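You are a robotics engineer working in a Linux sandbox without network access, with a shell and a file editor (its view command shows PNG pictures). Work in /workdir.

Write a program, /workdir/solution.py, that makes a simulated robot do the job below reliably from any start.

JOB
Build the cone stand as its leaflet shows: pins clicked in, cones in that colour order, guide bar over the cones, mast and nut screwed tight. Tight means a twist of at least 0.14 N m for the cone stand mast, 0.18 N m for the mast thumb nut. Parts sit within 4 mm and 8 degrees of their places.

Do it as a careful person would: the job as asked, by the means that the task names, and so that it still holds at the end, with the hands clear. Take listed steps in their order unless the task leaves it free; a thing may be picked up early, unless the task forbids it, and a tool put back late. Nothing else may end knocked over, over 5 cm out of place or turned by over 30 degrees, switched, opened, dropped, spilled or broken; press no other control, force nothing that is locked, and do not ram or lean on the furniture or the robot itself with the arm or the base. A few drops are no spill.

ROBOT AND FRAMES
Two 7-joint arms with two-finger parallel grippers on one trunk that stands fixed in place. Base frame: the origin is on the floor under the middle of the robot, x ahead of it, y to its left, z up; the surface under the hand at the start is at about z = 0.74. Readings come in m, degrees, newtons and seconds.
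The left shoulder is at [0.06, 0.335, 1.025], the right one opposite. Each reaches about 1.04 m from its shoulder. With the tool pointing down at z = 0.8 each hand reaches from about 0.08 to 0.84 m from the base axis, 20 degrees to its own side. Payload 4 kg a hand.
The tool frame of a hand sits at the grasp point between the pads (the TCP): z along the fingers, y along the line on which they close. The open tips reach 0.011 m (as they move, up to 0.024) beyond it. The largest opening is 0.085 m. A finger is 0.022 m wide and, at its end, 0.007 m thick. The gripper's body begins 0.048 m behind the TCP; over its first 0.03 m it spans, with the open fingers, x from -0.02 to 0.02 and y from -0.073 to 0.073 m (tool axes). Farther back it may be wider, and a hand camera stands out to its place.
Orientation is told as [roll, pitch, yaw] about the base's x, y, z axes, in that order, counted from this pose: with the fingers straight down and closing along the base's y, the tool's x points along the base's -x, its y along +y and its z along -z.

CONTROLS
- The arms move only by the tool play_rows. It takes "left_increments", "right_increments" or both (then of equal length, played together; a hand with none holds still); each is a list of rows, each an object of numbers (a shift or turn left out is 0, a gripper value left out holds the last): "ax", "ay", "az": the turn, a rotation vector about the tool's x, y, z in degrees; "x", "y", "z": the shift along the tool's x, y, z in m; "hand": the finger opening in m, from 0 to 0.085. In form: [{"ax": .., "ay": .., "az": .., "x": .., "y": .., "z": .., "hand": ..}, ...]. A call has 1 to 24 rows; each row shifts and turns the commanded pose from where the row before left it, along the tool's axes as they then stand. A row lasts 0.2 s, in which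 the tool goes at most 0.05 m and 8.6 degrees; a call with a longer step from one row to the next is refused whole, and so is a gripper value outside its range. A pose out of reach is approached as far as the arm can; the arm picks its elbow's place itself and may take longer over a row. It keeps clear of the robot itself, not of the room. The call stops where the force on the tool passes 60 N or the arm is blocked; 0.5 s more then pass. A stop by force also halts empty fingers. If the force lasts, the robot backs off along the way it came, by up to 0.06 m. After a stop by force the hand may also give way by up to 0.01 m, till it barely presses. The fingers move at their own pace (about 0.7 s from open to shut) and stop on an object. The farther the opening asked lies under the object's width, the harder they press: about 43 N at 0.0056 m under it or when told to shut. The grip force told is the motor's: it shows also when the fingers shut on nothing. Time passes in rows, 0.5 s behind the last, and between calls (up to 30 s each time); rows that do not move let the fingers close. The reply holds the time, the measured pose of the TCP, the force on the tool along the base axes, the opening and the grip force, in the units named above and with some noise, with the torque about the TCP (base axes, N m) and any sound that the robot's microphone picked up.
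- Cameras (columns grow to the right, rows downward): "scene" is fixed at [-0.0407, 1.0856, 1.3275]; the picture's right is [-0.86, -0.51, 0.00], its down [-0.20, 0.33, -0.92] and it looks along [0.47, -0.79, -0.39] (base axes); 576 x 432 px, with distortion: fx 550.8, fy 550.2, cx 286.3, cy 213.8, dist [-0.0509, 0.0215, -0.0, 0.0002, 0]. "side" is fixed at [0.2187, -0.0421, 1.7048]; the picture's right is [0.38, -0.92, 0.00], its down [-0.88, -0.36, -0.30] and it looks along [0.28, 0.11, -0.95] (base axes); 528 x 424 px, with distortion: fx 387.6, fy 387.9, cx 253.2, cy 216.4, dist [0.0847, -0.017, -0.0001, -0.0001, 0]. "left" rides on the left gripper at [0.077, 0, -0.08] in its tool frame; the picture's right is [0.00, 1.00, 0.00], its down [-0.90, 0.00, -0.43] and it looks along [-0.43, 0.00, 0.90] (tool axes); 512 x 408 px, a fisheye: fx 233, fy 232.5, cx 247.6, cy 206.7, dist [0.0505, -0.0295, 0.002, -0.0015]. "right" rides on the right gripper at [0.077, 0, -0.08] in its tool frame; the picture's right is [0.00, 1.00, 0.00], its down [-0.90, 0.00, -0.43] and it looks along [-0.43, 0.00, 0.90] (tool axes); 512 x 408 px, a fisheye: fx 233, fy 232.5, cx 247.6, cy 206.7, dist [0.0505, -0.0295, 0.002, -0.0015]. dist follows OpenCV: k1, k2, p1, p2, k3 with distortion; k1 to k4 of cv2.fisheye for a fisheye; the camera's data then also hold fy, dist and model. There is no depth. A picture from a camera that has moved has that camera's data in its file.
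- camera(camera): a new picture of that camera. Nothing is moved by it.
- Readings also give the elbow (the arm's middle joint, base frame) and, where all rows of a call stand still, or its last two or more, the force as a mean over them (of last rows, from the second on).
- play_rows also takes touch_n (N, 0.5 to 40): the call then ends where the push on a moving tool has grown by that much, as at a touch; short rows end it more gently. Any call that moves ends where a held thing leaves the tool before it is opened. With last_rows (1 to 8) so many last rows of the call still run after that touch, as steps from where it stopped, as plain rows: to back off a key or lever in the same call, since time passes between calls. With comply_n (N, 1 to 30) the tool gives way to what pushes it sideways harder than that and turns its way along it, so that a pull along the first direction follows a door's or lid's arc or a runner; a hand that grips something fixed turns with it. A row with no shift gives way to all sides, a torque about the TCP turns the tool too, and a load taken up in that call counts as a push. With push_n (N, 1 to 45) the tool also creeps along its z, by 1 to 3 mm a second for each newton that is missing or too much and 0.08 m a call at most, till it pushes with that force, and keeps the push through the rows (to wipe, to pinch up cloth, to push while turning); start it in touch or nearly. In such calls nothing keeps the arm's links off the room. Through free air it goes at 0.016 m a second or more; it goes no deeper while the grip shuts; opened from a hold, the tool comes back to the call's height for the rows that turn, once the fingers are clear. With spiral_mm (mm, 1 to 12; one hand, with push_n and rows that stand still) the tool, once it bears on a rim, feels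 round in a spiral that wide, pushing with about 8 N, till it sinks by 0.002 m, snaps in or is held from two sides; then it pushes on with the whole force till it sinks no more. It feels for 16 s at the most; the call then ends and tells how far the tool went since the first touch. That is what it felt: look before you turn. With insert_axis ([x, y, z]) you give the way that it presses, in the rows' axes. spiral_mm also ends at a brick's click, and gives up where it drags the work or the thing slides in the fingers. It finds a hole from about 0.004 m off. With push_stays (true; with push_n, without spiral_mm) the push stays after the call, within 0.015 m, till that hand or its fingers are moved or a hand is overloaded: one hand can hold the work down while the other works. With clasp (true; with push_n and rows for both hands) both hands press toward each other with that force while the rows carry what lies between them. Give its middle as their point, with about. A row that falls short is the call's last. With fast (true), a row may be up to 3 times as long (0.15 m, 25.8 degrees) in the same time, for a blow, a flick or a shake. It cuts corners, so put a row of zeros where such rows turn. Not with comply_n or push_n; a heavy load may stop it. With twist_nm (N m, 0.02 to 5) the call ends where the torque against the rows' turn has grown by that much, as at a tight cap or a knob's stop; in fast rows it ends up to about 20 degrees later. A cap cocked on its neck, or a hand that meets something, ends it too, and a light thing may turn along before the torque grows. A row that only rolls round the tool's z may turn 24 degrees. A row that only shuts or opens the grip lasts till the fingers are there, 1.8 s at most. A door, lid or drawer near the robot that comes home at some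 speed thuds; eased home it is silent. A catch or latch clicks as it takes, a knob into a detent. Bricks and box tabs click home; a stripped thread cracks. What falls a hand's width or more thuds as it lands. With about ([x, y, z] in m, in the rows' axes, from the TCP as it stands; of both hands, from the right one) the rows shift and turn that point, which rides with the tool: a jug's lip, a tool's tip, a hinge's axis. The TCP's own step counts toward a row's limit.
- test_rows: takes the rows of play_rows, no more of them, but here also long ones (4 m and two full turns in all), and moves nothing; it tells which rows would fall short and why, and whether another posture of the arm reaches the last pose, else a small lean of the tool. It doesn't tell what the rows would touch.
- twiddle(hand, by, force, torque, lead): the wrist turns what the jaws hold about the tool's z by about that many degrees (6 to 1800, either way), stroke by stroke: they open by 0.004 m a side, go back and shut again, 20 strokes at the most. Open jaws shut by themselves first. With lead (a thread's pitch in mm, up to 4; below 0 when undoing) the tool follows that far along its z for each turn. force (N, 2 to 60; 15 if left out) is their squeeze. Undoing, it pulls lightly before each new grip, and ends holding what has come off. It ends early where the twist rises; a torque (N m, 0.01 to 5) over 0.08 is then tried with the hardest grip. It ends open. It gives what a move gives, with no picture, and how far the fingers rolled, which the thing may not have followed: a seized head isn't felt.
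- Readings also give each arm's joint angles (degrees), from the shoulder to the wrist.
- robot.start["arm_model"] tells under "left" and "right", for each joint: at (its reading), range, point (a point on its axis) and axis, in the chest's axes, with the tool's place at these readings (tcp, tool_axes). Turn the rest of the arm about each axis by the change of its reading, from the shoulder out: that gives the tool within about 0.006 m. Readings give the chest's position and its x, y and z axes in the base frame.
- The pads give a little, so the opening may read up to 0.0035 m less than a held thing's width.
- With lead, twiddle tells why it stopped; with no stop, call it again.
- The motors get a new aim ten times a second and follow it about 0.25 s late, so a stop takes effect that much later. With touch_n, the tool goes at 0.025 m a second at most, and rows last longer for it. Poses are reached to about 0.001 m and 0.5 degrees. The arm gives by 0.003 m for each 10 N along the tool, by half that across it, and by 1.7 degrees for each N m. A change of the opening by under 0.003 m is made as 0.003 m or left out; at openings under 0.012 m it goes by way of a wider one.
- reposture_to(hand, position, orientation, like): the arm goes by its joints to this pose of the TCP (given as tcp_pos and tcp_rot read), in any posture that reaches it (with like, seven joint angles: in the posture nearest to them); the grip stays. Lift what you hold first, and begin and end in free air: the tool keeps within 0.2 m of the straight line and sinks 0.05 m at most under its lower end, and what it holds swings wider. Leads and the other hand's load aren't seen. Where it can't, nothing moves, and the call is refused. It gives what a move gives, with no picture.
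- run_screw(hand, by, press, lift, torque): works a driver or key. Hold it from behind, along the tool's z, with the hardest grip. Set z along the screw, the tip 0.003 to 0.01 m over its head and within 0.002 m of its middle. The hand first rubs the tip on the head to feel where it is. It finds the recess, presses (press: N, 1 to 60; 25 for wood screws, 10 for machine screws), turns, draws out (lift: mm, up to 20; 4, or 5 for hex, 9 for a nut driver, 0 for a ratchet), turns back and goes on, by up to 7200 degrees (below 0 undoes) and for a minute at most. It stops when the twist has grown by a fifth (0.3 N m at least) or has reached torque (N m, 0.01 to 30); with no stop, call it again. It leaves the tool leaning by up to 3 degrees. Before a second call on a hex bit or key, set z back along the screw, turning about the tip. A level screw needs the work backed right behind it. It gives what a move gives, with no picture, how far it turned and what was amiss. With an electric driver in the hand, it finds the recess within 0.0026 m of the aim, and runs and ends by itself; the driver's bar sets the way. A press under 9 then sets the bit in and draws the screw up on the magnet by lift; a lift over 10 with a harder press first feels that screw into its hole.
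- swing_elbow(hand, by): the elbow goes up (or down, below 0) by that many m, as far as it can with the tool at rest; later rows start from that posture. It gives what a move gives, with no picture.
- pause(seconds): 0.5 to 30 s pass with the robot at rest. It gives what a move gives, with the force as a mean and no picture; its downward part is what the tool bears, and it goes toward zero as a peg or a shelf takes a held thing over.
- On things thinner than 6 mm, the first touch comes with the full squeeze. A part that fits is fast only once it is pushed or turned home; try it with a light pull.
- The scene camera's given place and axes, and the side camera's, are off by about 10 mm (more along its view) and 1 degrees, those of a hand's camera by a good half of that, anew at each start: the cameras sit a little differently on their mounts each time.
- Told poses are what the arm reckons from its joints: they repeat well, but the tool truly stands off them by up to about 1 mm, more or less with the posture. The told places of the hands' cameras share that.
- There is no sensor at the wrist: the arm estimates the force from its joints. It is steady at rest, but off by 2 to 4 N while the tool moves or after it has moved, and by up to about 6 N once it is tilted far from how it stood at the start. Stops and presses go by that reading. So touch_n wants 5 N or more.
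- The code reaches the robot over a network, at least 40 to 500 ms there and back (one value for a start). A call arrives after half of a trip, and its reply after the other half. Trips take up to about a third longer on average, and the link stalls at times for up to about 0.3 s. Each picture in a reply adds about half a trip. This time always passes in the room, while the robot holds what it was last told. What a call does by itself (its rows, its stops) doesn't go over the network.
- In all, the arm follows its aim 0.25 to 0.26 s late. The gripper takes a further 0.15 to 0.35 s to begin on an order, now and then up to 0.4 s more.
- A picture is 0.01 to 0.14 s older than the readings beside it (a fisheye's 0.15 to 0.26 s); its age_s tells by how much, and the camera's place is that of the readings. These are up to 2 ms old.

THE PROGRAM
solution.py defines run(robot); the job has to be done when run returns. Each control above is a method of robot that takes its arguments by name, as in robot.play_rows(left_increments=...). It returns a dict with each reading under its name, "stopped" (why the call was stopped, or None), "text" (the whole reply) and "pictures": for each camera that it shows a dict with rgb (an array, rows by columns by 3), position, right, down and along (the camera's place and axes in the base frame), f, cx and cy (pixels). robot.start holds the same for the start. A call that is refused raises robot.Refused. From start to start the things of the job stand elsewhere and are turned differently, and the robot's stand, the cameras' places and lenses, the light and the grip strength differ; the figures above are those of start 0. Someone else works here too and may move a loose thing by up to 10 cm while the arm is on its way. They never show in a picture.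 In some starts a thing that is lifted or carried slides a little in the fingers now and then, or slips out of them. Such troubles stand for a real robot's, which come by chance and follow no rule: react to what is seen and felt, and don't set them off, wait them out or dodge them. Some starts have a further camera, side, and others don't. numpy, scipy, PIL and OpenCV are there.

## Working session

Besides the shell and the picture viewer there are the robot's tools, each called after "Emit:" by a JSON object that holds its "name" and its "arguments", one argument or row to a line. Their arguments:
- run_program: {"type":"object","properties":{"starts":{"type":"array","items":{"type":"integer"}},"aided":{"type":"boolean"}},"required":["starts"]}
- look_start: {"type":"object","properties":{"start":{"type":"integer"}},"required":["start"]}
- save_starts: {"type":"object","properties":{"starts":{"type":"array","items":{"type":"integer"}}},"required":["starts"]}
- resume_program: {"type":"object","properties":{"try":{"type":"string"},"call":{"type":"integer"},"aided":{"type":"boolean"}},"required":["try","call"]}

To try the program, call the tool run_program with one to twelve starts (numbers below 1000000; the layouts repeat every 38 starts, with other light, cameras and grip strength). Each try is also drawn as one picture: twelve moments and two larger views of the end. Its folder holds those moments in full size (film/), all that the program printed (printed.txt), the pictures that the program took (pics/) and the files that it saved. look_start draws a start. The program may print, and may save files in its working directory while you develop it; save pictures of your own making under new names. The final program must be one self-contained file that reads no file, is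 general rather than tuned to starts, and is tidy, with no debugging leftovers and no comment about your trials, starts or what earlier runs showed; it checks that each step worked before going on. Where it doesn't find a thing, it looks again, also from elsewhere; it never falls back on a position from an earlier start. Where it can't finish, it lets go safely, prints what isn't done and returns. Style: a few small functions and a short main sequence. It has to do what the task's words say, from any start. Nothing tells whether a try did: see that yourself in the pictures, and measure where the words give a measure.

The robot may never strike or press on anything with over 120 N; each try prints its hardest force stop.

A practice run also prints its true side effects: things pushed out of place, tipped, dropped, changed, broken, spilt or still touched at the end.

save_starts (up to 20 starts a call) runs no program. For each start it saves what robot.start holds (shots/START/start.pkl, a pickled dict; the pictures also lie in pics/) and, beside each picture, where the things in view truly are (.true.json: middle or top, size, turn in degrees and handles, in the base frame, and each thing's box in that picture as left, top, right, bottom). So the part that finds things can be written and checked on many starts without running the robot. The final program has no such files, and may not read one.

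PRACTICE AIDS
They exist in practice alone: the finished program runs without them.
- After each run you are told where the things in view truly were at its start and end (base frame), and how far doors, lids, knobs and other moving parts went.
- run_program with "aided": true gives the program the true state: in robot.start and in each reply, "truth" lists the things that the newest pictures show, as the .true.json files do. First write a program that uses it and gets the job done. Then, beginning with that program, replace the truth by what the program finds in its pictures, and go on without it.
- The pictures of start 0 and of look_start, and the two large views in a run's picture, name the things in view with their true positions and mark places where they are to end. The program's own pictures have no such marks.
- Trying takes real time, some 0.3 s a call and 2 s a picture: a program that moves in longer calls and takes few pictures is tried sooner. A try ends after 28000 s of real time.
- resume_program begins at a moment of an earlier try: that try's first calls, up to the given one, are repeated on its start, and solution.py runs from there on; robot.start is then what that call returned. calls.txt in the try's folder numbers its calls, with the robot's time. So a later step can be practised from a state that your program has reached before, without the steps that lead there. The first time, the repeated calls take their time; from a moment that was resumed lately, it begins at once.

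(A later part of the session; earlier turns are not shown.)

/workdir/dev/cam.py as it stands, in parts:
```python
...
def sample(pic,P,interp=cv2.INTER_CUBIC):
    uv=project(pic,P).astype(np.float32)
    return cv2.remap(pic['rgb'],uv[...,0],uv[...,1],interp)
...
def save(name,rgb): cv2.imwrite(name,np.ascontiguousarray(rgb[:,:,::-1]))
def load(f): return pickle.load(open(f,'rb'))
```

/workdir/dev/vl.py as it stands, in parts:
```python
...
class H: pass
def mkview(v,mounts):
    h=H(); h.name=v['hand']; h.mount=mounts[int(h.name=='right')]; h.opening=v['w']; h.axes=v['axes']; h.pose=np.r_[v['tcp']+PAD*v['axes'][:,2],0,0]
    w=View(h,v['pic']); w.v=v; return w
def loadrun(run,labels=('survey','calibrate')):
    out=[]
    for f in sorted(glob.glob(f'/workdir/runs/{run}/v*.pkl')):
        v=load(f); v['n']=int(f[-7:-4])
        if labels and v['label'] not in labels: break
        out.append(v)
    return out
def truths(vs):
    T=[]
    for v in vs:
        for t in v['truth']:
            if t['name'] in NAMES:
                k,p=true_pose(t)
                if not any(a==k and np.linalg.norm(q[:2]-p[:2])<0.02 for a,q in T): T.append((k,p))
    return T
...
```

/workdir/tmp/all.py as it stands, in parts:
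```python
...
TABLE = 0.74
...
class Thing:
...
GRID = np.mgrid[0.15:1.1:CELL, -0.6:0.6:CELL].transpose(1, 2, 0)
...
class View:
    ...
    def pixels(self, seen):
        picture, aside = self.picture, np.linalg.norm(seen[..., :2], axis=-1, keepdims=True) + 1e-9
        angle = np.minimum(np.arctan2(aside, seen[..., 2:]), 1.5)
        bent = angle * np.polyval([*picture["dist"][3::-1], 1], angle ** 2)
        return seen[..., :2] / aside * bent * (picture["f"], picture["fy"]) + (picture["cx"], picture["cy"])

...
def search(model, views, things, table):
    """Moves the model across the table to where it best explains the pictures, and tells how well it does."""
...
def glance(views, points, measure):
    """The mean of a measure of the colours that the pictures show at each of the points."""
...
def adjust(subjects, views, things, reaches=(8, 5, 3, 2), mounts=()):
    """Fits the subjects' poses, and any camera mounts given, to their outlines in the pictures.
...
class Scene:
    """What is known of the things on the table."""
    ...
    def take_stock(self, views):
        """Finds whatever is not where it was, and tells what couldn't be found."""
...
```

```bash
cd /workdir; cat > dev/m130.py <<'E'
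import glob,json,cv2,numpy as np,os
fs=sorted(glob.glob('/workdir/runs/045_start130/pics/*.json'),key=lambda f:int(os.path.basename(f).split('_')[0]))
for f in fs:
    j=json.load(open(f))
    print(os.path.basename(f)[:-5],np.round(j.get('position'),3),end=' | ')
E
./py m130.py; head -c 600 runs/045_start130/pics/800_left.json
```

```text
000_left [0.44  0.169 1.118] | 000_scene [0.182 0.775 1.059] | 000_side [0.14  0.036 1.747] | 000_right [ 0.414 -0.232  1.061] | 007_left [0.398 0.155 1.161] | 011_left [0.521 0.11  1.179] | 014_left [0.535 0.197 1.168] | 018_left [0.691 0.156 1.186] | 021_left [0.564 0.17  1.178] | 027_right [ 0.398 -0.152  1.163] | 030_right [ 0.52  -0.109  1.179] | 034_right [ 0.534 -0.196  1.168] | 038_right [ 0.691 -0.154  1.186] | 042_right [ 0.564 -0.168  1.179] | 048_left [0.582 0.203 0.951] | 051_left [0.664 0.15  0.952] | 055_left [0.628 0.058 0.952] | 058_left [0.532 0.078 0.951] | 066_right [0.585 0.032 0.953] | 069_right [0.646 0.107 0.953] | 073_right [0.582 0.184 0.952] | 076_right [0.497 0.134 0.953] | 082_left [0.694 0.094 1.027] | 086_left [0.694 0.096 1.029] | 099_left [0.63  0.242 0.858] | 113_left [0.702 0.098 1.09 ] | 171_left [ 0.605 -0.011  0.961] | 174_left [ 0.606 -0.012  0.948] | 183_left [0.645 0.222 0.915] | 201_left [ 0.604 -0.012  0.987] | 204_left [ 0.603 -0.013  0.976] | 215_left [0.586 0.152 0.943] | 239_right [ 0.632 -0.099  0.963] | 242_right [ 0.631 -0.098  0.948] | 250_right [ 0.581 -0.019  0.917] | 277_left [ 0.503 -0.268  0.978] | 280_left [ 0.503 -0.266  0.916] | 286_left [0.398 0.156 1.16 ] | 290_left [0.52  0.11  1.179] | 293_left [0.534 0.197 1.168] | 296_left [0.692 0.155 1.185] | 299_left [0.563 0.169 1.178] | 303_right [ 0.399 -0.153  1.161] | 308_right [ 0.521 -0.108  1.177] | 311_right [ 0.534 -0.196  1.169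] | 314_right [ 0.691 -0.154  1.186] | 317_right [ 0.562 -0.168  1.179] | 321_right [ 0.726 -0.053  0.978] | 325_right [ 0.724 -0.052  0.918] | 333_right [0.58  0.246 0.987] | 345_left [ 0.564 -0.293  0.984] | 348_left [ 0.566 -0.292  0.925] | 356_left [0.583 0.097 0.993] | 367_right [ 0.826 -0.254  0.984] | 370_right [ 0.828 -0.255  0.926] | 381_right [0.572 0.087 0.995] | 393_right [ 0.536 -0.303  0.979] | 396_right [ 0.537 -0.301  0.97 ] | 405_right [0.612 0.223 1.05 ] | 413_right [ 0.648 -0.137  0.979] | 416_right [ 0.647 -0.136  0.97 ] | 425_right [0.607 0.16  1.051] | 436_left [ 0.303 -0.092  0.961] | 439_left [ 0.303 -0.091  0.95 ] | 447_left [ 0.553 -0.019  1.03 ] | 457_left [0.313 0.128 0.942] | 462_left [0.313 0.126 0.864] | 471_left [0.705 0.119 1.09 ] | 499_left [0.748 0.335 0.942] | 502_left [0.748 0.334 0.868] | 511_left [0.397 0.154 1.16 ] | 514_left [0.52  0.11  1.179] | 517_left [0.535 0.198 1.168] | 520_left [0.691 0.155 1.184] | 523_left [0.564 0.169 1.179] | 527_right [ 0.398 -0.153  1.162] | 530_right [ 0.52  -0.109  1.18 ] | 533_right [ 0.535 -0.196  1.169] | 536_right [ 0.691 -0.154  1.185] | 540_right [ 0.563 -0.167  1.18 ] | 545_left [0.72  0.333 0.963] | 549_left [0.719 0.332 0.887] | 557_left [0.397 0.154 1.16 ] | 561_left [0.518 0.109 1.177] | 567_left [0.537 0.197 1.168] | 570_left [0.691 0.154 1.186] | 573_left [0.563 0.169 1.178] | 577_right [ 0.398 -0.153  1.163] | 581_right [ 0.52  -0.108  1.177] | 584_right [ 0.534 -0.196  1.169] | 587_right [ 0.69  -0.155  1.186] | 591_right [ 0.563 -0.168  1.179] | 596_left [0.694 0.284 0.971] | 599_left [0.694 0.284 0.895] | 607_left [0.399 0.154 1.162] | 610_left [0.52  0.11  1.179] | 613_left [0.534 0.197 1.168] | 616_left [0.692 0.156 1.185] | 620_left [0.564 0.17  1.178] | 624_right [ 0.399 -0.152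  1.16 ] | 628_right [ 0.521 -0.109  1.176] | 633_right [ 0.536 -0.196  1.169] | 636_right [ 0.69  -0.154  1.186] | 639_right [ 0.564 -0.169  1.179] | 645_left [0.683 0.3   0.976] | 648_left [0.681 0.3   0.9  ] | 656_left [0.4   0.155 1.16 ] | 659_left [0.52  0.109 1.178] | 662_left [0.534 0.198 1.168] | 665_left [0.69  0.154 1.186] | 668_left [0.564 0.169 1.179] | 672_right [ 0.399 -0.152  1.161] | 677_right [ 0.519 -0.108  1.18 ] | 682_right [ 0.536 -0.196  1.168] | 685_right [ 0.69  -0.155  1.186] | 688_right [ 0.563 -0.168  1.179] | 693_left [0.748 0.336 0.943] | 697_left [0.746 0.335 0.867] | 704_left [0.398 0.155 1.16 ] | 709_left [0.52  0.109 1.176] | 714_left [0.536 0.197 1.166] | 717_left [0.691 0.154 1.186] | 720_left [0.563 0.171 1.178] | 724_right [ 0.398 -0.153  1.162] | 728_right [ 0.519 -0.108  1.176] | 734_right [ 0.535 -0.196  1.168] | 737_right [ 0.69  -0.154  1.187] | 740_right [ 0.563 -0.168  1.179] | 745_left [0.72  0.334 0.963] | 748_left [0.719 0.334 0.887] | 755_left [0.396 0.156 1.161] | 759_left [0.519 0.108 1.179] | 764_left [0.535 0.198 1.168] | 767_left [0.691 0.155 1.186] | 771_left [0.563 0.168 1.177] | 775_right [ 0.396 -0.152  1.161] | 779_right [ 0.521 -0.109  1.177] | 784_right [ 0.534 -0.196  1.169] | 787_right [ 0.691 -0.154  1.186] | 790_right [ 0.563 -0.168  1.179] | 796_left [0.696 0.283 0.97 ] | 800_left [0.694 0.286 0.894] | {"position": [0.6945, 0.2857, 0.8944], "right": [-0.7623, -0.6472, 0.0006], "down": [-0.6471, 0.7623, 0.0065], "along": [-0.0046, 0.0046, -1.0], "f": 233.0, "cx": 247.6, "cy": 206.7, "fy": 232.5, "dist": [0.0505, -0.0295, 0.002, -0.0015], "model": "fisheye", "age_s": 0.183}
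```

```bash
cd /workdir; cat > dev/m130.py <<'E'
import cv2,numpy as np
P='/workdir/runs/045_start130/pics/'
ims=[cv2.imread(P+n+'.png') for n in ('007_left','021_left','030_right','034_right','499_left','502_left')]
cv2.imwrite('/workdir/tmp/m130.png',np.vstack([np.hstack(ims[:3]),np.hstack(ims[3:])]))
E
./py m130.py; cat dev/vl.py; ls dev | tr '\n' ' '
```

```text
import sys,glob,time,pickle; sys.path.insert(0,'/workdir'); sys.path.insert(0,'/workdir/dev')
import numpy as np
exec(''.join(open(f'/workdir/src/{n}.py').read() for n in ('10_head','20_things','30_hand','40_eyes','45_scene','50_plan')))
exec(open('/workdir/src/90_dev.py').read()); note=print
from cam import save,load
np.set_printoptions(suppress=True,precision=3,linewidth=200)
class H: pass
def mkview(v,mounts):
    h=H(); h.name=v['hand']; h.mount=mounts[int(h.name=='right')]; h.opening=v['w']; h.axes=v['axes']; h.pose=np.r_[v['tcp']+PAD*v['axes'][:,2],0,0]
    w=View(h,v['pic']); w.v=v; return w
def loadrun(run,labels=('survey','calibrate')):
    out=[]
    for f in sorted(glob.glob(f'/workdir/runs/{run}/v*.pkl')):
        v=load(f); v['n']=int(f[-7:-4])
        if labels and v['label'] not in labels: break
        out.append(v)
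    return out
def truths(vs):
    T=[]
    for v in vs:
        for t in v['truth']:
            if t['name'] in NAMES:
                k,p=true_pose(t)
                if not any(a==k and np.linalg.norm(q[:2]-p[:2])<0.02 for a,q in T): T.append((k,p))
    return T
def err(th,T):
    k='cone' if th.kind in COLOURS else 'leaflet' if th.kind=='print' else th.kind
    c=[p for a,p in T if a==k]
    if not c: return np.full(3,np.nan)
    p=min(c,key=lambda p:np.linalg.norm(p[:2]-th.pose[:2]))
    return np.r_[(th.pose[:2]-p[:2])*1000,(th.pose[3]-p[3]+90)%180-90 if k in('base','block','bar','leaflet') else 0]
def overlay(view,things,subjects=None,reach=2,sc=2,crop=None):
    im=cv2.resize((255*(view.picture['rgb']/255.)**.75).astype(np.uint8),None,fx=sc,fy=sc,interpolation=cv2.INTER_CUBIC)
    cover=view.cover(things); b=cv2.resize(view.blind(),None,fx=sc,fy=sc); im[b>0]=im[b>0]//2+np.array([0,0,60],np.uint8)
    for i,t in enumerate(things):
        if t.kind not in TINTS or (subjects and t not in subjects): continue
        P,N,S=edges(view,cover,t,i+1,reach)
        for px,s in zip(view.pixels(view.seen(t.world(P))),S):
            u,r=np.round((px+.5)*sc-.5).astype(int)
            if 0<=u<im.shape[1] and 0<=r<im.shape[0]: im[r,u]=(0,255,0) if s>.5 else (255,0,255)
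    if crop is not None:
        u,r=((view.pixels(view.seen(crop[0]))+.5)*sc).astype(int); h=crop[1]; im=np.pad(im,((h,h),(h,h),(0,0)))[max(r,0):max(r,0)+2*h,max(u,0):max(u,0)+2*h]; im=cv2.resize(im,(2*h,2*h))
    return im
DEV=True
def restore(v):
    """Scene as believed at recorded view v."""
    hs=[H(),H()]
    for h,m in zip(hs,v['mounts']): h.mount=m.copy()
    S=Scene(None,hs)
    for t,(k,p,seat),lost in zip(S.things,v['things'],v['lost']):
        t.pose=p.copy(); t.lost=lost; t.home=p.copy()
        if not seat: t.seat=None
        elif seat=='base': t.seat=(S.base,tuple(np.r_[S.base.local(p[:3]),-90]))
    return S
def recorded(run,label,first=0,count=10):
    out=[]
    for f in sorted(glob.glob(f'/workdir/runs/{run}/v*.pkl'))[first:]:
        v=load(f); v['n']=int(f[-7:-4])
        if v['label']==label: out.append(v)
        elif out: break
        if len(out)==count: break
    return out
ba.py cam.py col.py e1.py e10.py e11.py e12.py e13.py e2.py e3.py e4.py e5.py e6.py e7.py e8.py e81.py e9.py ed.py fell.py lay.py lib0.py lint.py m1.py m130.py m2.py m3.py m4.py m5.py m6.py m7.py mc.py mc2.py mc3.py meas.py meas2.py mkres.py near.py p1.py p2.py p3.py plantest.py plot.py shapefit.py show.py slides.py st1.py st2.py st3.py sum.sh track.py v1.py v2.py v3.py v4.py v5.py v6.py v7.py v8.py vl.py vs.py x1.py x2.py x_drops.py x_push.py x_res.py x_slip.py x_top.py xl.py 
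```

View /workdir/tmp/m130.png

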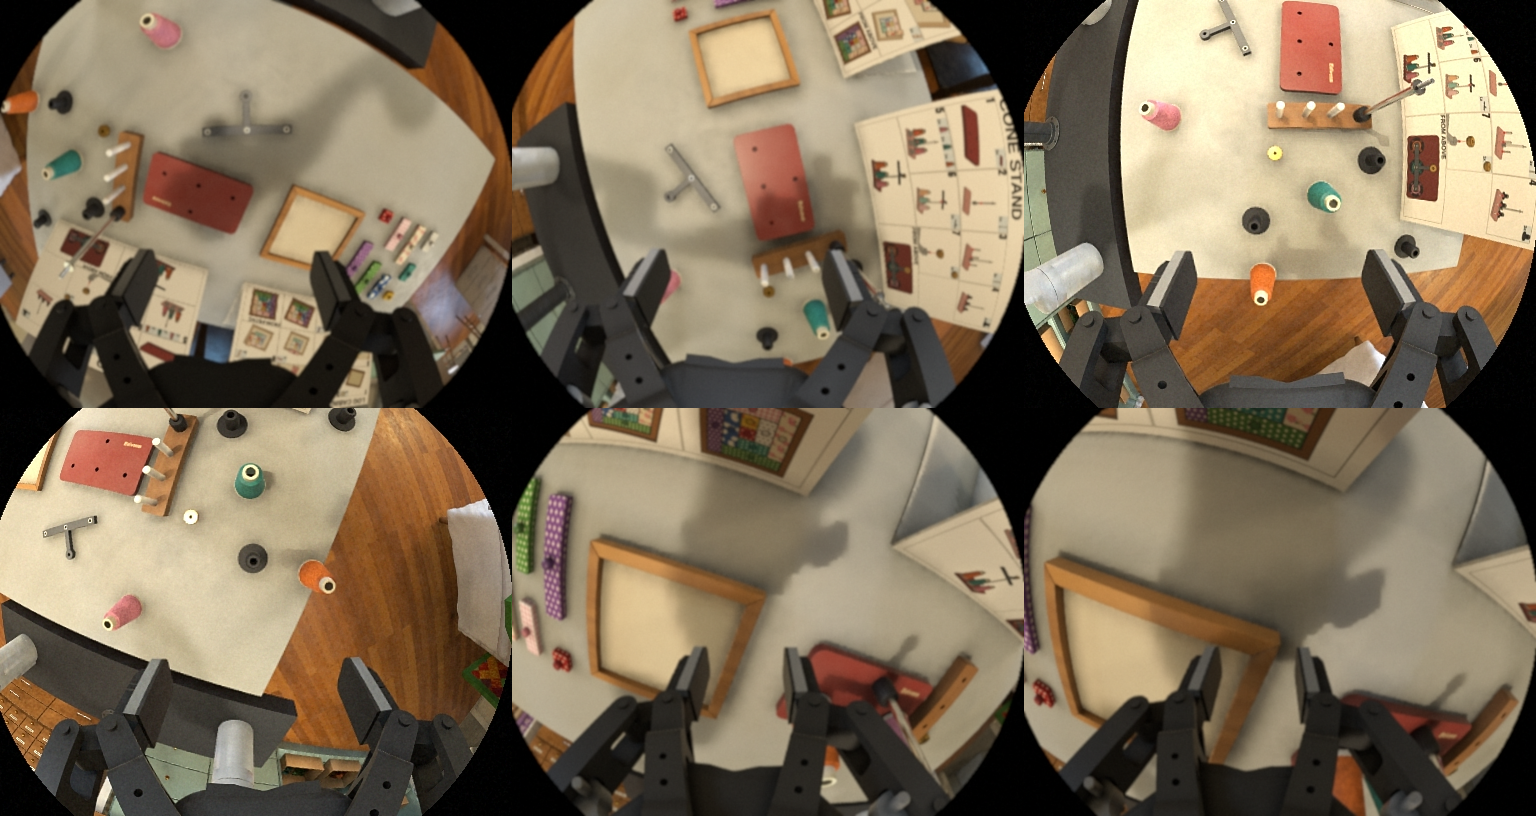

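```bash
cd /workdir; nproc; free -g | head -2; cat src/90_dev.py; cat dev/cam.py | head -40; for d in runs/0*; do n=$(ls $d/v*.pkl 2>/dev/null | wc -l); [ $n -ge 10 ] && echo -n "$(basename $d):$n "; done; cat py
```

```text
2
               total        used        free      shared  buff/cache   available
Mem:               3           0           3           0           0           3


# ---- development logging only
import pickle
np.set_printoptions(suppress=True,precision=3,linewidth=250)
NAMES={'cone stand base':'base','cone stand mast':'mast','spool pin':'pin','cone holder':'holder','hemming thread cone':'cone','thread guide bar':'bar','mast thumb nut':'nut','pin block':'block','cone stand leaflet':'leaflet'}
def true_pose(t):
    k=NAMES[t['name']]; p=np.array([*t['centre'][:2],t['foot_top_z'][0],t['yaw'],0],float)
    if k=='bar': p[:3]+=axes(p[3])@[0,0.0288,0]; p[3]-=90
    if k=='block': p[3]+=90
    if k=='leaflet': p[3]+=90; p[:3]+=axes(p[3])@[-0.0965,0,0]
    return k,p
class _D: n=0; t=0; log=None; truth=[]
def note(*a):
    _D.log=_D.log or open('log.txt','w'); print(f'[{_D.t:.0f}]',*a,file=_D.log,flush=True)
def _k(th): return 'cone' if th.kind in COLOURS else th.kind
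def error(th):
    c=[t for t in _D.truth if NAMES[t['name']]==_k(th)] if th.kind!='print' else []
    if not c: return None
    if th.fallen:
        m=th.world(np.array([.0288*(th.kind=='bar'),0,th.height/2])); t=min(c,key=lambda t:np.linalg.norm(m-t['centre']))
        return 'L',((m-t['centre'])*1e3).round(1).tolist(),'tilt',t['tilt']
    p=min((true_pose(t)[1] for t in c),key=lambda p:np.linalg.norm(p[:2]-th.pose[:2]))
    return ((th.pose[:2]-p[:2])*1e3).round(1).tolist()+[round(float((th.pose[3]-p[3]+180)%360-180),1)]*(th.kind in('base','bar','block','leaflet'))
def record(s,hand,r,label):
    _D.t=hand.reply['time']; pic=r['pictures'][hand.name]; truth=r.get('truth',[])
    pickle.dump(dict(pic=pic,hand=hand.name,tcp=hand.tcp,axes=hand.axes,pose=hand.pose,w=hand.opening,truth=truth,label=label,mounts=np.array(s.mounts),held=s.things.index(hand.held) if hand.held else None,hold=tuple(hand.hold or ()),lost=[t.root().lost for t in s.things],things=[(t.kind,t.pose.copy(),t.seat[0].kind if t.seat else None) for t in s.things]),open(f'v{_D.n:03d}.pkl','wb')); _D.n+=1
    _D.truth=[t for t in truth if t['name'] in NAMES]
    if hand.held:
        c=[t for t in _D.truth if NAMES[t['name']]==_k(hand.held)]
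        if c:
            t=min(c,key=lambda t:np.linalg.norm(np.array(t['centre'])-hand.pose[:3])); m=hand.held.world(np.array([.0288*(hand.held.kind=='bar'),0,hand.held.height/2]))
            note(f'v{_D.n-1} {label} {hand.held.kind}: off',np.round((np.array(t['centre'])-m)@axes(hand.pose[3])*1000,1),'tilt',t['tilt'],'w',hand.opening)
    elif label.startswith(('fitted','stroke','square')):
        note(f'v{_D.n-1}',label,' '.join(f"{NAMES[t['name']]}({t['centre'][0]},{t['centre'][1]},{t['foot_top_z'][0]} y{t['yaw']:.0f} t{t['tilt']})" for t in _D.truth if (np.hypot(*(t['centre'][:2]-hand.pose[:2]))<0.05 or 'base' in t['name'] or (t['tilt']>5 and 'leaf' not in t['name']))))
    elif label.startswith('confirm'): note(f'v{_D.n-1}',label)
import numpy as np, cv2, pickle
def project(pic,P):
    P=np.asarray(P,float); d=P-pic['position']
    x,y,z=d@pic['right'],d@pic['down'],d@pic['along']
    k=pic['dist']
    if pic['model']=='fisheye':
        r=np.hypot(x,y)+1e-12; t=np.arctan2(r,z)
        s=t*(1+k[0]*t**2+k[1]*t**4+k[2]*t**6+k[3]*t**8)/r
        u,v=x*s,y*s
    else:
        x,y=x/z,y/z; r2=x*x+y*y; s=1+k[0]*r2+k[1]*r2**2+k[4]*r2**3
        u=x*s+2*k[2]*x*y+k[3]*(r2+2*x*x); v=y*s+k[2]*(r2+2*y*y)+2*k[3]*x*y
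    return np.stack([pic['f']*u+pic['cx'],pic['fy']*v+pic['cy']],-1)
def rays(pic,uv):
    uv=np.asarray(uv,float); u=(uv[...,0]-pic['cx'])/pic['f']; v=(uv[...,1]-pic['cy'])/pic['fy']
    k=pic['dist']; r=np.hypot(u,v)+1e-12; t=r.copy()
    if pic['model']=='fisheye':
        for _ in range(12): t=r/(1+k[0]*t**2+k[1]*t**4+k[2]*t**6+k[3]*t**8)
        c=np.stack([u/r*np.sin(t),v/r*np.sin(t),np.cos(t)],-1)
    else:
        for _ in range(12): t=r/(1+k[0]*t**2+k[1]*t**4+k[4]*t**6)
        c=np.stack([u/r*t,v/r*t,np.ones_like(t)],-1); c/=np.linalg.norm(c,axis=-1,keepdims=True)
    return c@np.array([pic['right'],pic['down'],pic['along']])
def onplane(pic,uv,z):
    d=rays(pic,uv); return pic['position']+d*((z-pic['position'][2])/d[...,2])[...,None]
def sample(pic,P,interp=cv2.INTER_CUBIC):
    uv=project(pic,P).astype(np.float32)
    return cv2.remap(pic['rgb'],uv[...,0],uv[...,1],interp)
def plane(pic,o,a,b,w,h,res):
    """picture of the plane through o (its middle) with right a and down b"""
    U,V=np.meshgrid((np.arange(int(w/res))+.5)*res-w/2,(np.arange(int(h/res))+.5)*res-h/2)
    return sample(pic,np.array(o)+U[...,None]*np.array(a)+V[...,None]*np.array(b))
def save(name,rgb): cv2.imwrite(name,np.ascontiguousarray(rgb[:,:,::-1]))
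def load(f): return pickle.load(open(f,'rb'))
019_start0:127 019_start20:21 020_start11:87 020_start15:59 020_start20:117 020_start28:131 020_start33:117 020_start5:131 025_start11:10 025_start28:10 027_start11:22 027_start28:22 029_start46:16 029_start49:16 029_start54:16 029_start66:16 029_start71:16 032_start49:114 032_start66:40 032_start71:89 033_start38:108 033_start49:126 034_start38:110 034_start66:102 034_start71:91 034_start77:219 034_start78:110 034_start79:276 035_start82:100 035_start83:98 035_start84:100 035_start85:100 035_start86:98 036_start87:10 036_start88:10 036_start89:10 036_start90:10 037_start87:102 037_start88:269 037_start89:117 038_start89:166 038_start90:326 038_start91:226 038_start92:229 038_start93:155 038_start94:341 039_start95:48 039_start96:48 040_start100:120 040_start101:136 040_start102:132 040_start103:120 040_start105:120 040_start106:132 040_start107:120 040_start108:234 040_start110:174 040_start97:120 040_start98:204 040_start99:131 041_start108:136 042_start109:132 042_start111:131 042_start112:314 042_start113:200 042_start114:120 042_start115:120 042_start116:120 042_start117:131 042_start118:132 042_start119:134 042_start120:120 042_start121:134 043_start103:95 043_start116:247 043_start118:112 043_start99:100 #!/bin/sh
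cd /workdir/dev; PYTHONPATH=/workdir/dev:$PYTHONPATH python "$@" 2>&1 | sed 's/np.float64//g; s/np.float32//g; s/np.int64//g'
```

```bash
cd /workdir; cat > dev/first.py <<'E'
# caches the first survey of every start number: views' data and the scene found without the nut
from vl import *
import json,os,re
from PIL import Image
def picview(f,w=0.085):
    j=json.load(open(f)); pic={k:(np.array(v) if isinstance(v,list) else v) for k,v in j.items()}
    pic['rgb']=np.array(Image.open(f[:-5]+'.png').convert('RGB'))
    a=np.arctan2(0.43,0.9); c,s=np.cos(a),np.sin(a)
    ax=np.stack([-c*pic['down']-s*pic['along'],pic['right'],-s*pic['down']+c*pic['along']],1)
    return dict(pic=pic,hand=f[:-5].split('_')[-1],axes=ax,tcp=pic['position']-ax@[0.077,0,-0.08],w=w,truth=[])
def picfiles(run):
    return [f for f in sorted(glob.glob(f'/workdir/runs/{run}/pics/*.json'),key=lambda f:int(os.path.basename(f).split('_')[0])) if not os.path.basename(f).startswith('000')]
def firstviews(run):
    if os.path.exists(f'/workdir/runs/{run}/v009.pkl'):
        vs=loadrun(run,('survey',))[:10]
        return vs if len(vs)==10 and not os.path.exists(f'/workdir/runs/{run}/resumed') else None
    fs=picfiles(run)
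    return [picview(f) for f in fs[:10]] if len(fs)>=10 else None
def newscene():
    hs=[H(),H()]
    for h in hs: h.mount=np.zeros(6)
    return Scene(None,hs)
if __name__=='__main__':
    note=lambda *a:None
    import vl; vl.note=note
    os.makedirs('/workdir/tmp/first',exist_ok=True)
    runs={}
    for d in sorted(glob.glob('/workdir/runs/0*_start*')):
        r=os.path.basename(d); n=int(r.split('start')[1])
        if r[:3] in ('020','029','034','035','036','038','040','042','045','046','047','048'): runs[n]=r
    for i,(n,r) in enumerate(sorted(runs.items())):
        if i%2!=int(sys.argv[1]) or os.path.exists(f'/workdir/tmp/first/{n}.pkl'): continue
        vs=firstviews(r)
        if not vs: print(n,r,'none'); continue
        S=newscene(); views=[mkview(v,S.mounts) for v in vs]
        t0=time.time(); miss=S.take_stock(views)
        T=truths(vs)
        pickle.dump(dict(run=r,mounts=np.array(S.mounts),table=S.table,things=[(t.kind,t.pose,t.lost) for t in S.things],truth=T),open(f'/workdir/tmp/first/{n}.pkl','wb'))
        print(n,r,[t.kind for t in miss],round(time.time()-t0,1),S.things[10].pose[:2],flush=True)
E
export OMP_NUM_THREADS=1 OPENBLAS_NUM_THREADS=1; (./py first.py 0 > tmp/f0.txt &  ./py first.py 1 > tmp/f1.txt; wait); cat tmp/f0.txt tmp/f1.txt | sort -n | awk '{printf "%s | ", $0}' | cut -c1-5000
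```

```text
5 020_start5 none | 11 020_start11 none | 15 020_start15 none | 20 020_start20 none | 28 020_start28 none | 33 020_start33 none | 38 034_start38 [] 14.8 [0.638 0.004] | 46 029_start46 none | 49 029_start49 none | 54 029_start54 none | 66 034_start66 [] 14.3 [ 0.596 -0.159] | 71 034_start71 [] 14.8 [ 0.716 -0.205] | 77 034_start77 [] 15.0 [ 0.515 -0.162] | 78 034_start78 [] 14.3 [0.715 0.043] | 79 034_start79 [] 14.9 [ 0.535 -0.12 ] | 82 035_start82 [] 14.6 [ 0.455 -0.06 ] | 83 035_start83 [] 14.5 [ 0.407 -0.173] | 84 035_start84 [] 14.9 [0.739 0.168] | 85 035_start85 [] 14.8 [ 0.409 -0.089] | 86 035_start86 [] 14.5 [0.536 0.269] | 87 036_start87 [] 14.9 [ 0.739 -0.098] | 88 036_start88 [] 14.3 [0.423 0.063] | 89 038_start89 [] 14.6 [ 0.526 -0.169] | 90 038_start90 [] 14.6 [0.724 0.083] | 91 038_start91 [] 14.5 [ 0.704 -0.234] | 92 038_start92 [] 17.4 [ 0.522 -0.094] | 93 038_start93 [] 14.2 [0.549 0.145] | 94 038_start94 [] 15.1 [ 0.521 -0.106] | 97 040_start97 [] 14.6 [ 0.398 -0.003] | 98 040_start98 [] 14.9 [ 0.492 -0.006] | 99 040_start99 [] 14.7 [0.511 0.06 ] | 100 040_start100 [] 14.8 [ 0.573 -0.36 ] | 101 040_start101 [] 15.1 [0.312 0.122] | 102 040_start102 [] 14.7 [0.416 0.103] | 103 040_start103 [] 15.5 [ 0.566 -0.044] | 105 040_start105 [] 15.5 [0.544 0.352] | 106 040_start106 [] 15.0 [ 0.798 -0.195] | 107 040_start107 [] 22.0 [ 0.528 -0.119] | 108 040_start108 [] 15.5 [0.527 0.069] | 109 042_start109 [] 15.2 [ 0.715 -0.205] | 110 040_start110 [] 14.7 [0.473 0.043] | 111 042_start111 [] 15.0 [ 0.673 -0.039] | 112 042_start112 [] 15.6 [0.409 0.046] | 113 042_start113 [] 15.1 [0.474 0.005] | 114 042_start114 [] 14.9 [0.638 0.004] | 115 042_start115 [] 15.1 [ 0.515 -0.16 ] | 116 042_start116 [] 15.0 [0.715 0.042] | 117 042_start117 [] 15.7 [ 0.536 -0.12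 ] | 118 042_start118 [] 15.6 [0.43  0.221] | 119 042_start119 [] 15.3 [ 0.444 -0.176] | 120 042_start120 [] 14.6 [ 0.455 -0.059] | 121 042_start121 [] 14.9 [ 0.407 -0.174] | 122 045_start122 [] 14.4 [0.739 0.169] | 123 045_start123 [] 14.6 [ 0.409 -0.087] | 124 045_start124 [] 14.7 [0.537 0.267] | 125 045_start125 [] 15.1 [ 0.74  -0.097] | 126 045_start126 [] 14.7 [0.425 0.062] | 127 045_start127 [] 14.7 [ 0.528 -0.168] | 128 045_start128 [] 14.8 [0.723 0.083] | 129 045_start129 [] 14.4 [ 0.702 -0.237] | 130 045_start130 [] 21.6 [0.676 0.308] | 131 045_start131 [] 14.9 [0.549 0.146] | 132 045_start132 [] 15.3 [ 0.522 -0.107] | 133 045_start133 [] 21.3 [ 0.47  -0.037] | 
```

```bash
cd /workdir; cat > dev/nut1.py <<'E'
from first import *
import vl
vl.note=lambda *a:None
def cached(n):
    c=load(f'/workdir/tmp/first/{n}.pkl'); S=newscene()
    for m,v in zip(S.mounts,c['mounts']): m[:]=v
    for t,(k,p,l) in zip(S.things,c['things']): t.pose=p.copy(); t.lost=l; t.home=p.copy()
    S.table=c['table']
    return S,[mkview(v,S.mounts) for v in firstviews(c['run'])]
ALL=sorted(int(os.path.basename(f)[:-4]) for f in glob.glob('/workdir/tmp/first/*.pkl'))
def truenut(n):
    if n==130: return np.array([0.522,-0.094])
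    return load(f'/workdir/tmp/first/{n}.pkl')['things'][10][1][:2]
def cands(S,views,kind='nut',k=3):
    known,table,out=S.known(),S.table,[]
    for _ in range(k):
        th=Thing(kind,(0,0,TABLE,0,0)); sc=vl.search(th,views,known+[o[2] for o in out],table)
        table=table*(np.linalg.norm(GRID-th.pose[:2],axis=-1)>0.012)
        _,(sh,)=vl.adjust([th],views,known,(10,6,4,3,2)); out.append((sc,sh,th))
    return out
if __name__=='__main__':
    for n in ALL[int(sys.argv[1])::2]:
        S,views=cached(n); S.things[10].lost=True; p=truenut(n)
        out=cands(S,views)
        T=[o for o in out if np.linalg.norm(o[2].pose[:2]-p)<0.008]; F=[o for o in out if o not in T]
        f=max(F,key=lambda o:o[0]*o[1])
        print(n,'true','%.2f %.2f'%T[0][:2] if T else '- -','false %.2f %.2f'%f[:2],f[2].pose[:2].round(2),flush=True)
E
export OMP_NUM_THREADS=1 OPENBLAS_NUM_THREADS=1; time (./py nut1.py 0 > tmp/f0.txt &  ./py nut1.py 1 > tmp/f1.txt; wait); cat tmp/f0.txt tmp/f1.txt | sort -k3 -n | paste - - 
```

```text
130 true 0.20 0.42 false 0.20 0.49 [0.68 0.31]	118 true 0.27 0.63 false 0.19 0.49 [0.52 0.46]
120 true 0.30 0.64 false 0.20 0.49 [0.73 0.31]	82 true 0.30 0.62 false 0.19 0.52 [0.72 0.31]
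133 true 0.31 0.67 false 0.21 0.50 [0.67 0.31]	92 true 0.32 0.60 false 0.22 0.48 [0.67 0.31]
94 true 0.32 0.58 false 0.20 0.52 [0.67 0.31]	109 true 0.35 0.64 false 0.19 0.47 [ 0.53 -0.26]
132 true 0.37 0.62 false 0.19 0.48 [0.52 0.31]	97 true 0.37 0.68 false 0.20 0.47 [0.67 0.31]
71 true 0.38 0.70 false 0.19 0.44 [ 0.68 -0.42]	113 true 0.39 0.62 false 0.20 0.51 [0.73 0.41]
98 true 0.40 0.75 false 0.21 0.53 [0.67 0.36]	117 true 0.41 0.76 false 0.19 0.48 [0.67 0.31]
79 true 0.43 0.71 false 0.21 0.49 [0.67 0.31]	126 true 0.45 0.81 false 0.18 0.47 [0.52 0.46]
85 true 0.46 0.77 false 0.20 0.52 [0.67 0.41]	103 true 0.47 0.78 false 0.20 0.55 [0.73 0.26]
93 true 0.47 0.81 false 0.21 0.53 [0.72 0.41]	102 true 0.48 0.80 false 0.20 0.52 [0.51 0.41]
107 true 0.48 0.73 false 0.18 0.48 [0.68 0.36]	101 true 0.49 0.76 false 0.21 0.56 [0.68 0.46]
111 true 0.50 0.81 false 0.19 0.51 [0.57 0.41]	87 true 0.50 0.76 false 0.19 0.49 [0.57 0.41]
100 true 0.51 0.70 false 0.19 0.50 [0.67 0.26]	105 true 0.52 0.90 false 0.19 0.49 [0.52 0.41]
119 true 0.53 0.90 false 0.21 0.51 [0.52 0.36]	124 true 0.54 0.79 false 0.19 0.52 [0.67 0.36]
128 true 0.54 0.77 false 0.18 0.52 [0.72 0.41]	66 true 0.54 0.78 false 0.21 0.56 [0.73 0.26]
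90 true 0.54 0.74 false 0.19 0.52 [0.57 0.41]	106 true 0.55 0.79 false 0.19 0.53 [0.72 0.31]
121 true 0.55 0.89 false 0.21 0.51 [0.67 0.31]	123 true 0.55 0.81 false 0.20 0.52 [0.67 0.41]
129 true 0.55 0.75 false 0.21 0.56 [0.78 0.31]	131 true 0.55 0.86 false 0.19 0.53 [0.57 0.41]
110 true 0.56 0.86 false 0.21 0.51 [0.52 0.47]	112 true 0.56 0.80 false 0.20 0.50 [0.72 0.41]
125 true 0.56 0.87 false 0.20 0.53 [0.57 0.41]	84 true 0.56 0.80 false 0.20 0.51 [0.52 0.46]
86 true 0.56 0.77 false 0.19 0.46 [0.52 0.36]	89 true 0.56 0.76 false 0.20 0.52 [0.67 0.41]
122 true 0.57 0.85 false 0.22 0.55 [0.67 0.46]	38 true 0.57 0.86 false 0.18 0.51 [0.67 0.46]
88 true 0.57 0.85 false 0.21 0.50 [0.52 0.46]	99 true 0.57 0.88 false 0.21 0.55 [0.73 0.31]
115 true 0.58 0.80 false 0.19 0.47 [0.52 0.52]	108 true 0.59 0.87 false 0.20 0.50 [0.67 0.26]
77 true 0.59 0.85 false 0.21 0.51 [0.52 0.36]	78 true 0.59 0.88 false 0.21 0.54 [0.57 0.46]
83 true 0.59 0.90 false 0.20 0.51 [0.67 0.31]	91 true 0.59 0.93 false 0.23 0.54 [0.78 0.31]
114 true 0.60 0.91 false 0.21 0.53 [0.52 0.46]	116 true 0.60 0.92 false 0.22 0.54 [0.57 0.46]
127 true 0.61 0.85 false 0.22 0.53 [0.68 0.41]	
real	2m24.406s
user	4m36.285s
sys	0m1.470s
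```

```bash
cd /workdir; cat > dev/fr1.py <<'E'
from nut1 import *
from cam import plane
seen={}
for n in ALL:
    c=load(f'/workdir/tmp/first/{n}.pkl')
    for v in firstviews(c['run']):
        for t in v['truth']:
            if t['name'] not in NAMES: seen.setdefault(t['name'],{}).setdefault(tuple(t['centre'][:2]),t)
for k,d in seen.items(): print(k,len(d),list(d)[:14],list(d.values())[0].get('size'))
S,views=cached(92)
ims=[]
for w in (views[2],views[4],views[0]):
    g=np.mgrid[-.12:.12:.0005,-.12:.12:.0005].transpose(1,2,0)+(0.595,0.385)
    px=w.pixels(w.seen(np.dstack([g,np.full(g.shape[:2],0.758)])))
    im=sample(w.picture['rgb'],px).copy()
    for k in range(0,480,20): im[k,235:245]=im[235:245,k]=(0,0,255)
    ims.append(im)
save('/workdir/tmp/fr.png',np.hstack(ims))
for n in (92,97,98,117,120,109):
    S,views=cached(n); t=[t for v in firstviews(load(f'/workdir/tmp/first/{n}.pkl')['run']) for t in v['truth'] if 'frame' in t['name']][0]
    pts=np.array([[t['centre'][0]+a,t['centre'][1]+b,0.758] for a,b in ((0,-.076),(.076,0),(-.076,0),(0.04,-.076))])
    print(n,[glance(views[:5],pts,lambda c:c[...,i]).mean().round(2) for i in range(3)])
E
./py fr1.py
```

```text
quilt block frame 11 [(0.595, 0.535), (0.645, 0.335), (0.605, -0.335), (0.595, 0.435), (0.645, 0.535), (0.595, 0.385), (0.645, 0.385), (0.595, 0.485), (0.645, 0.485), (0.695, 0.385), (0.595, 0.335)] [0.179, 0.179, 0.018]
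square patch 10 [(0.495, 0.685), (0.545, 0.485), (0.495, 0.585), (0.545, 0.685), (0.495, 0.535), (0.545, 0.535), (0.495, 0.635), (0.545, 0.635), (0.595, 0.535), (0.495, 0.485)] [0.03, 0.03, 0.026]
strip patch 16 [(0.525, 0.75), (0.575, 0.55), (0.59, 0.615), (0.525, -0.55), (0.525, 0.65), (0.575, 0.75), (0.525, 0.6), (0.54, 0.665), (0.575, 0.6), (0.59, 0.665), (0.525, 0.7), (0.575, 0.7), (0.625, 0.6), (0.64, 0.665)] [0.03, 0.09, 0.026]
quilt block leaflet 1 [(0.326, -0.455)] [0.42, 0.193, 0.265]
92 [(0.18), (0.23), (-0.23)]
97 [(0.16), (0.21), (-0.19)]
98 [(0.16), (0.21), (-0.13)]
117 [(0.17), (0.21), (-0.22)]
120 [(0.18), (0.2), (-0.31)]
109 [(0.23), (0.27), (-0.45)]
```

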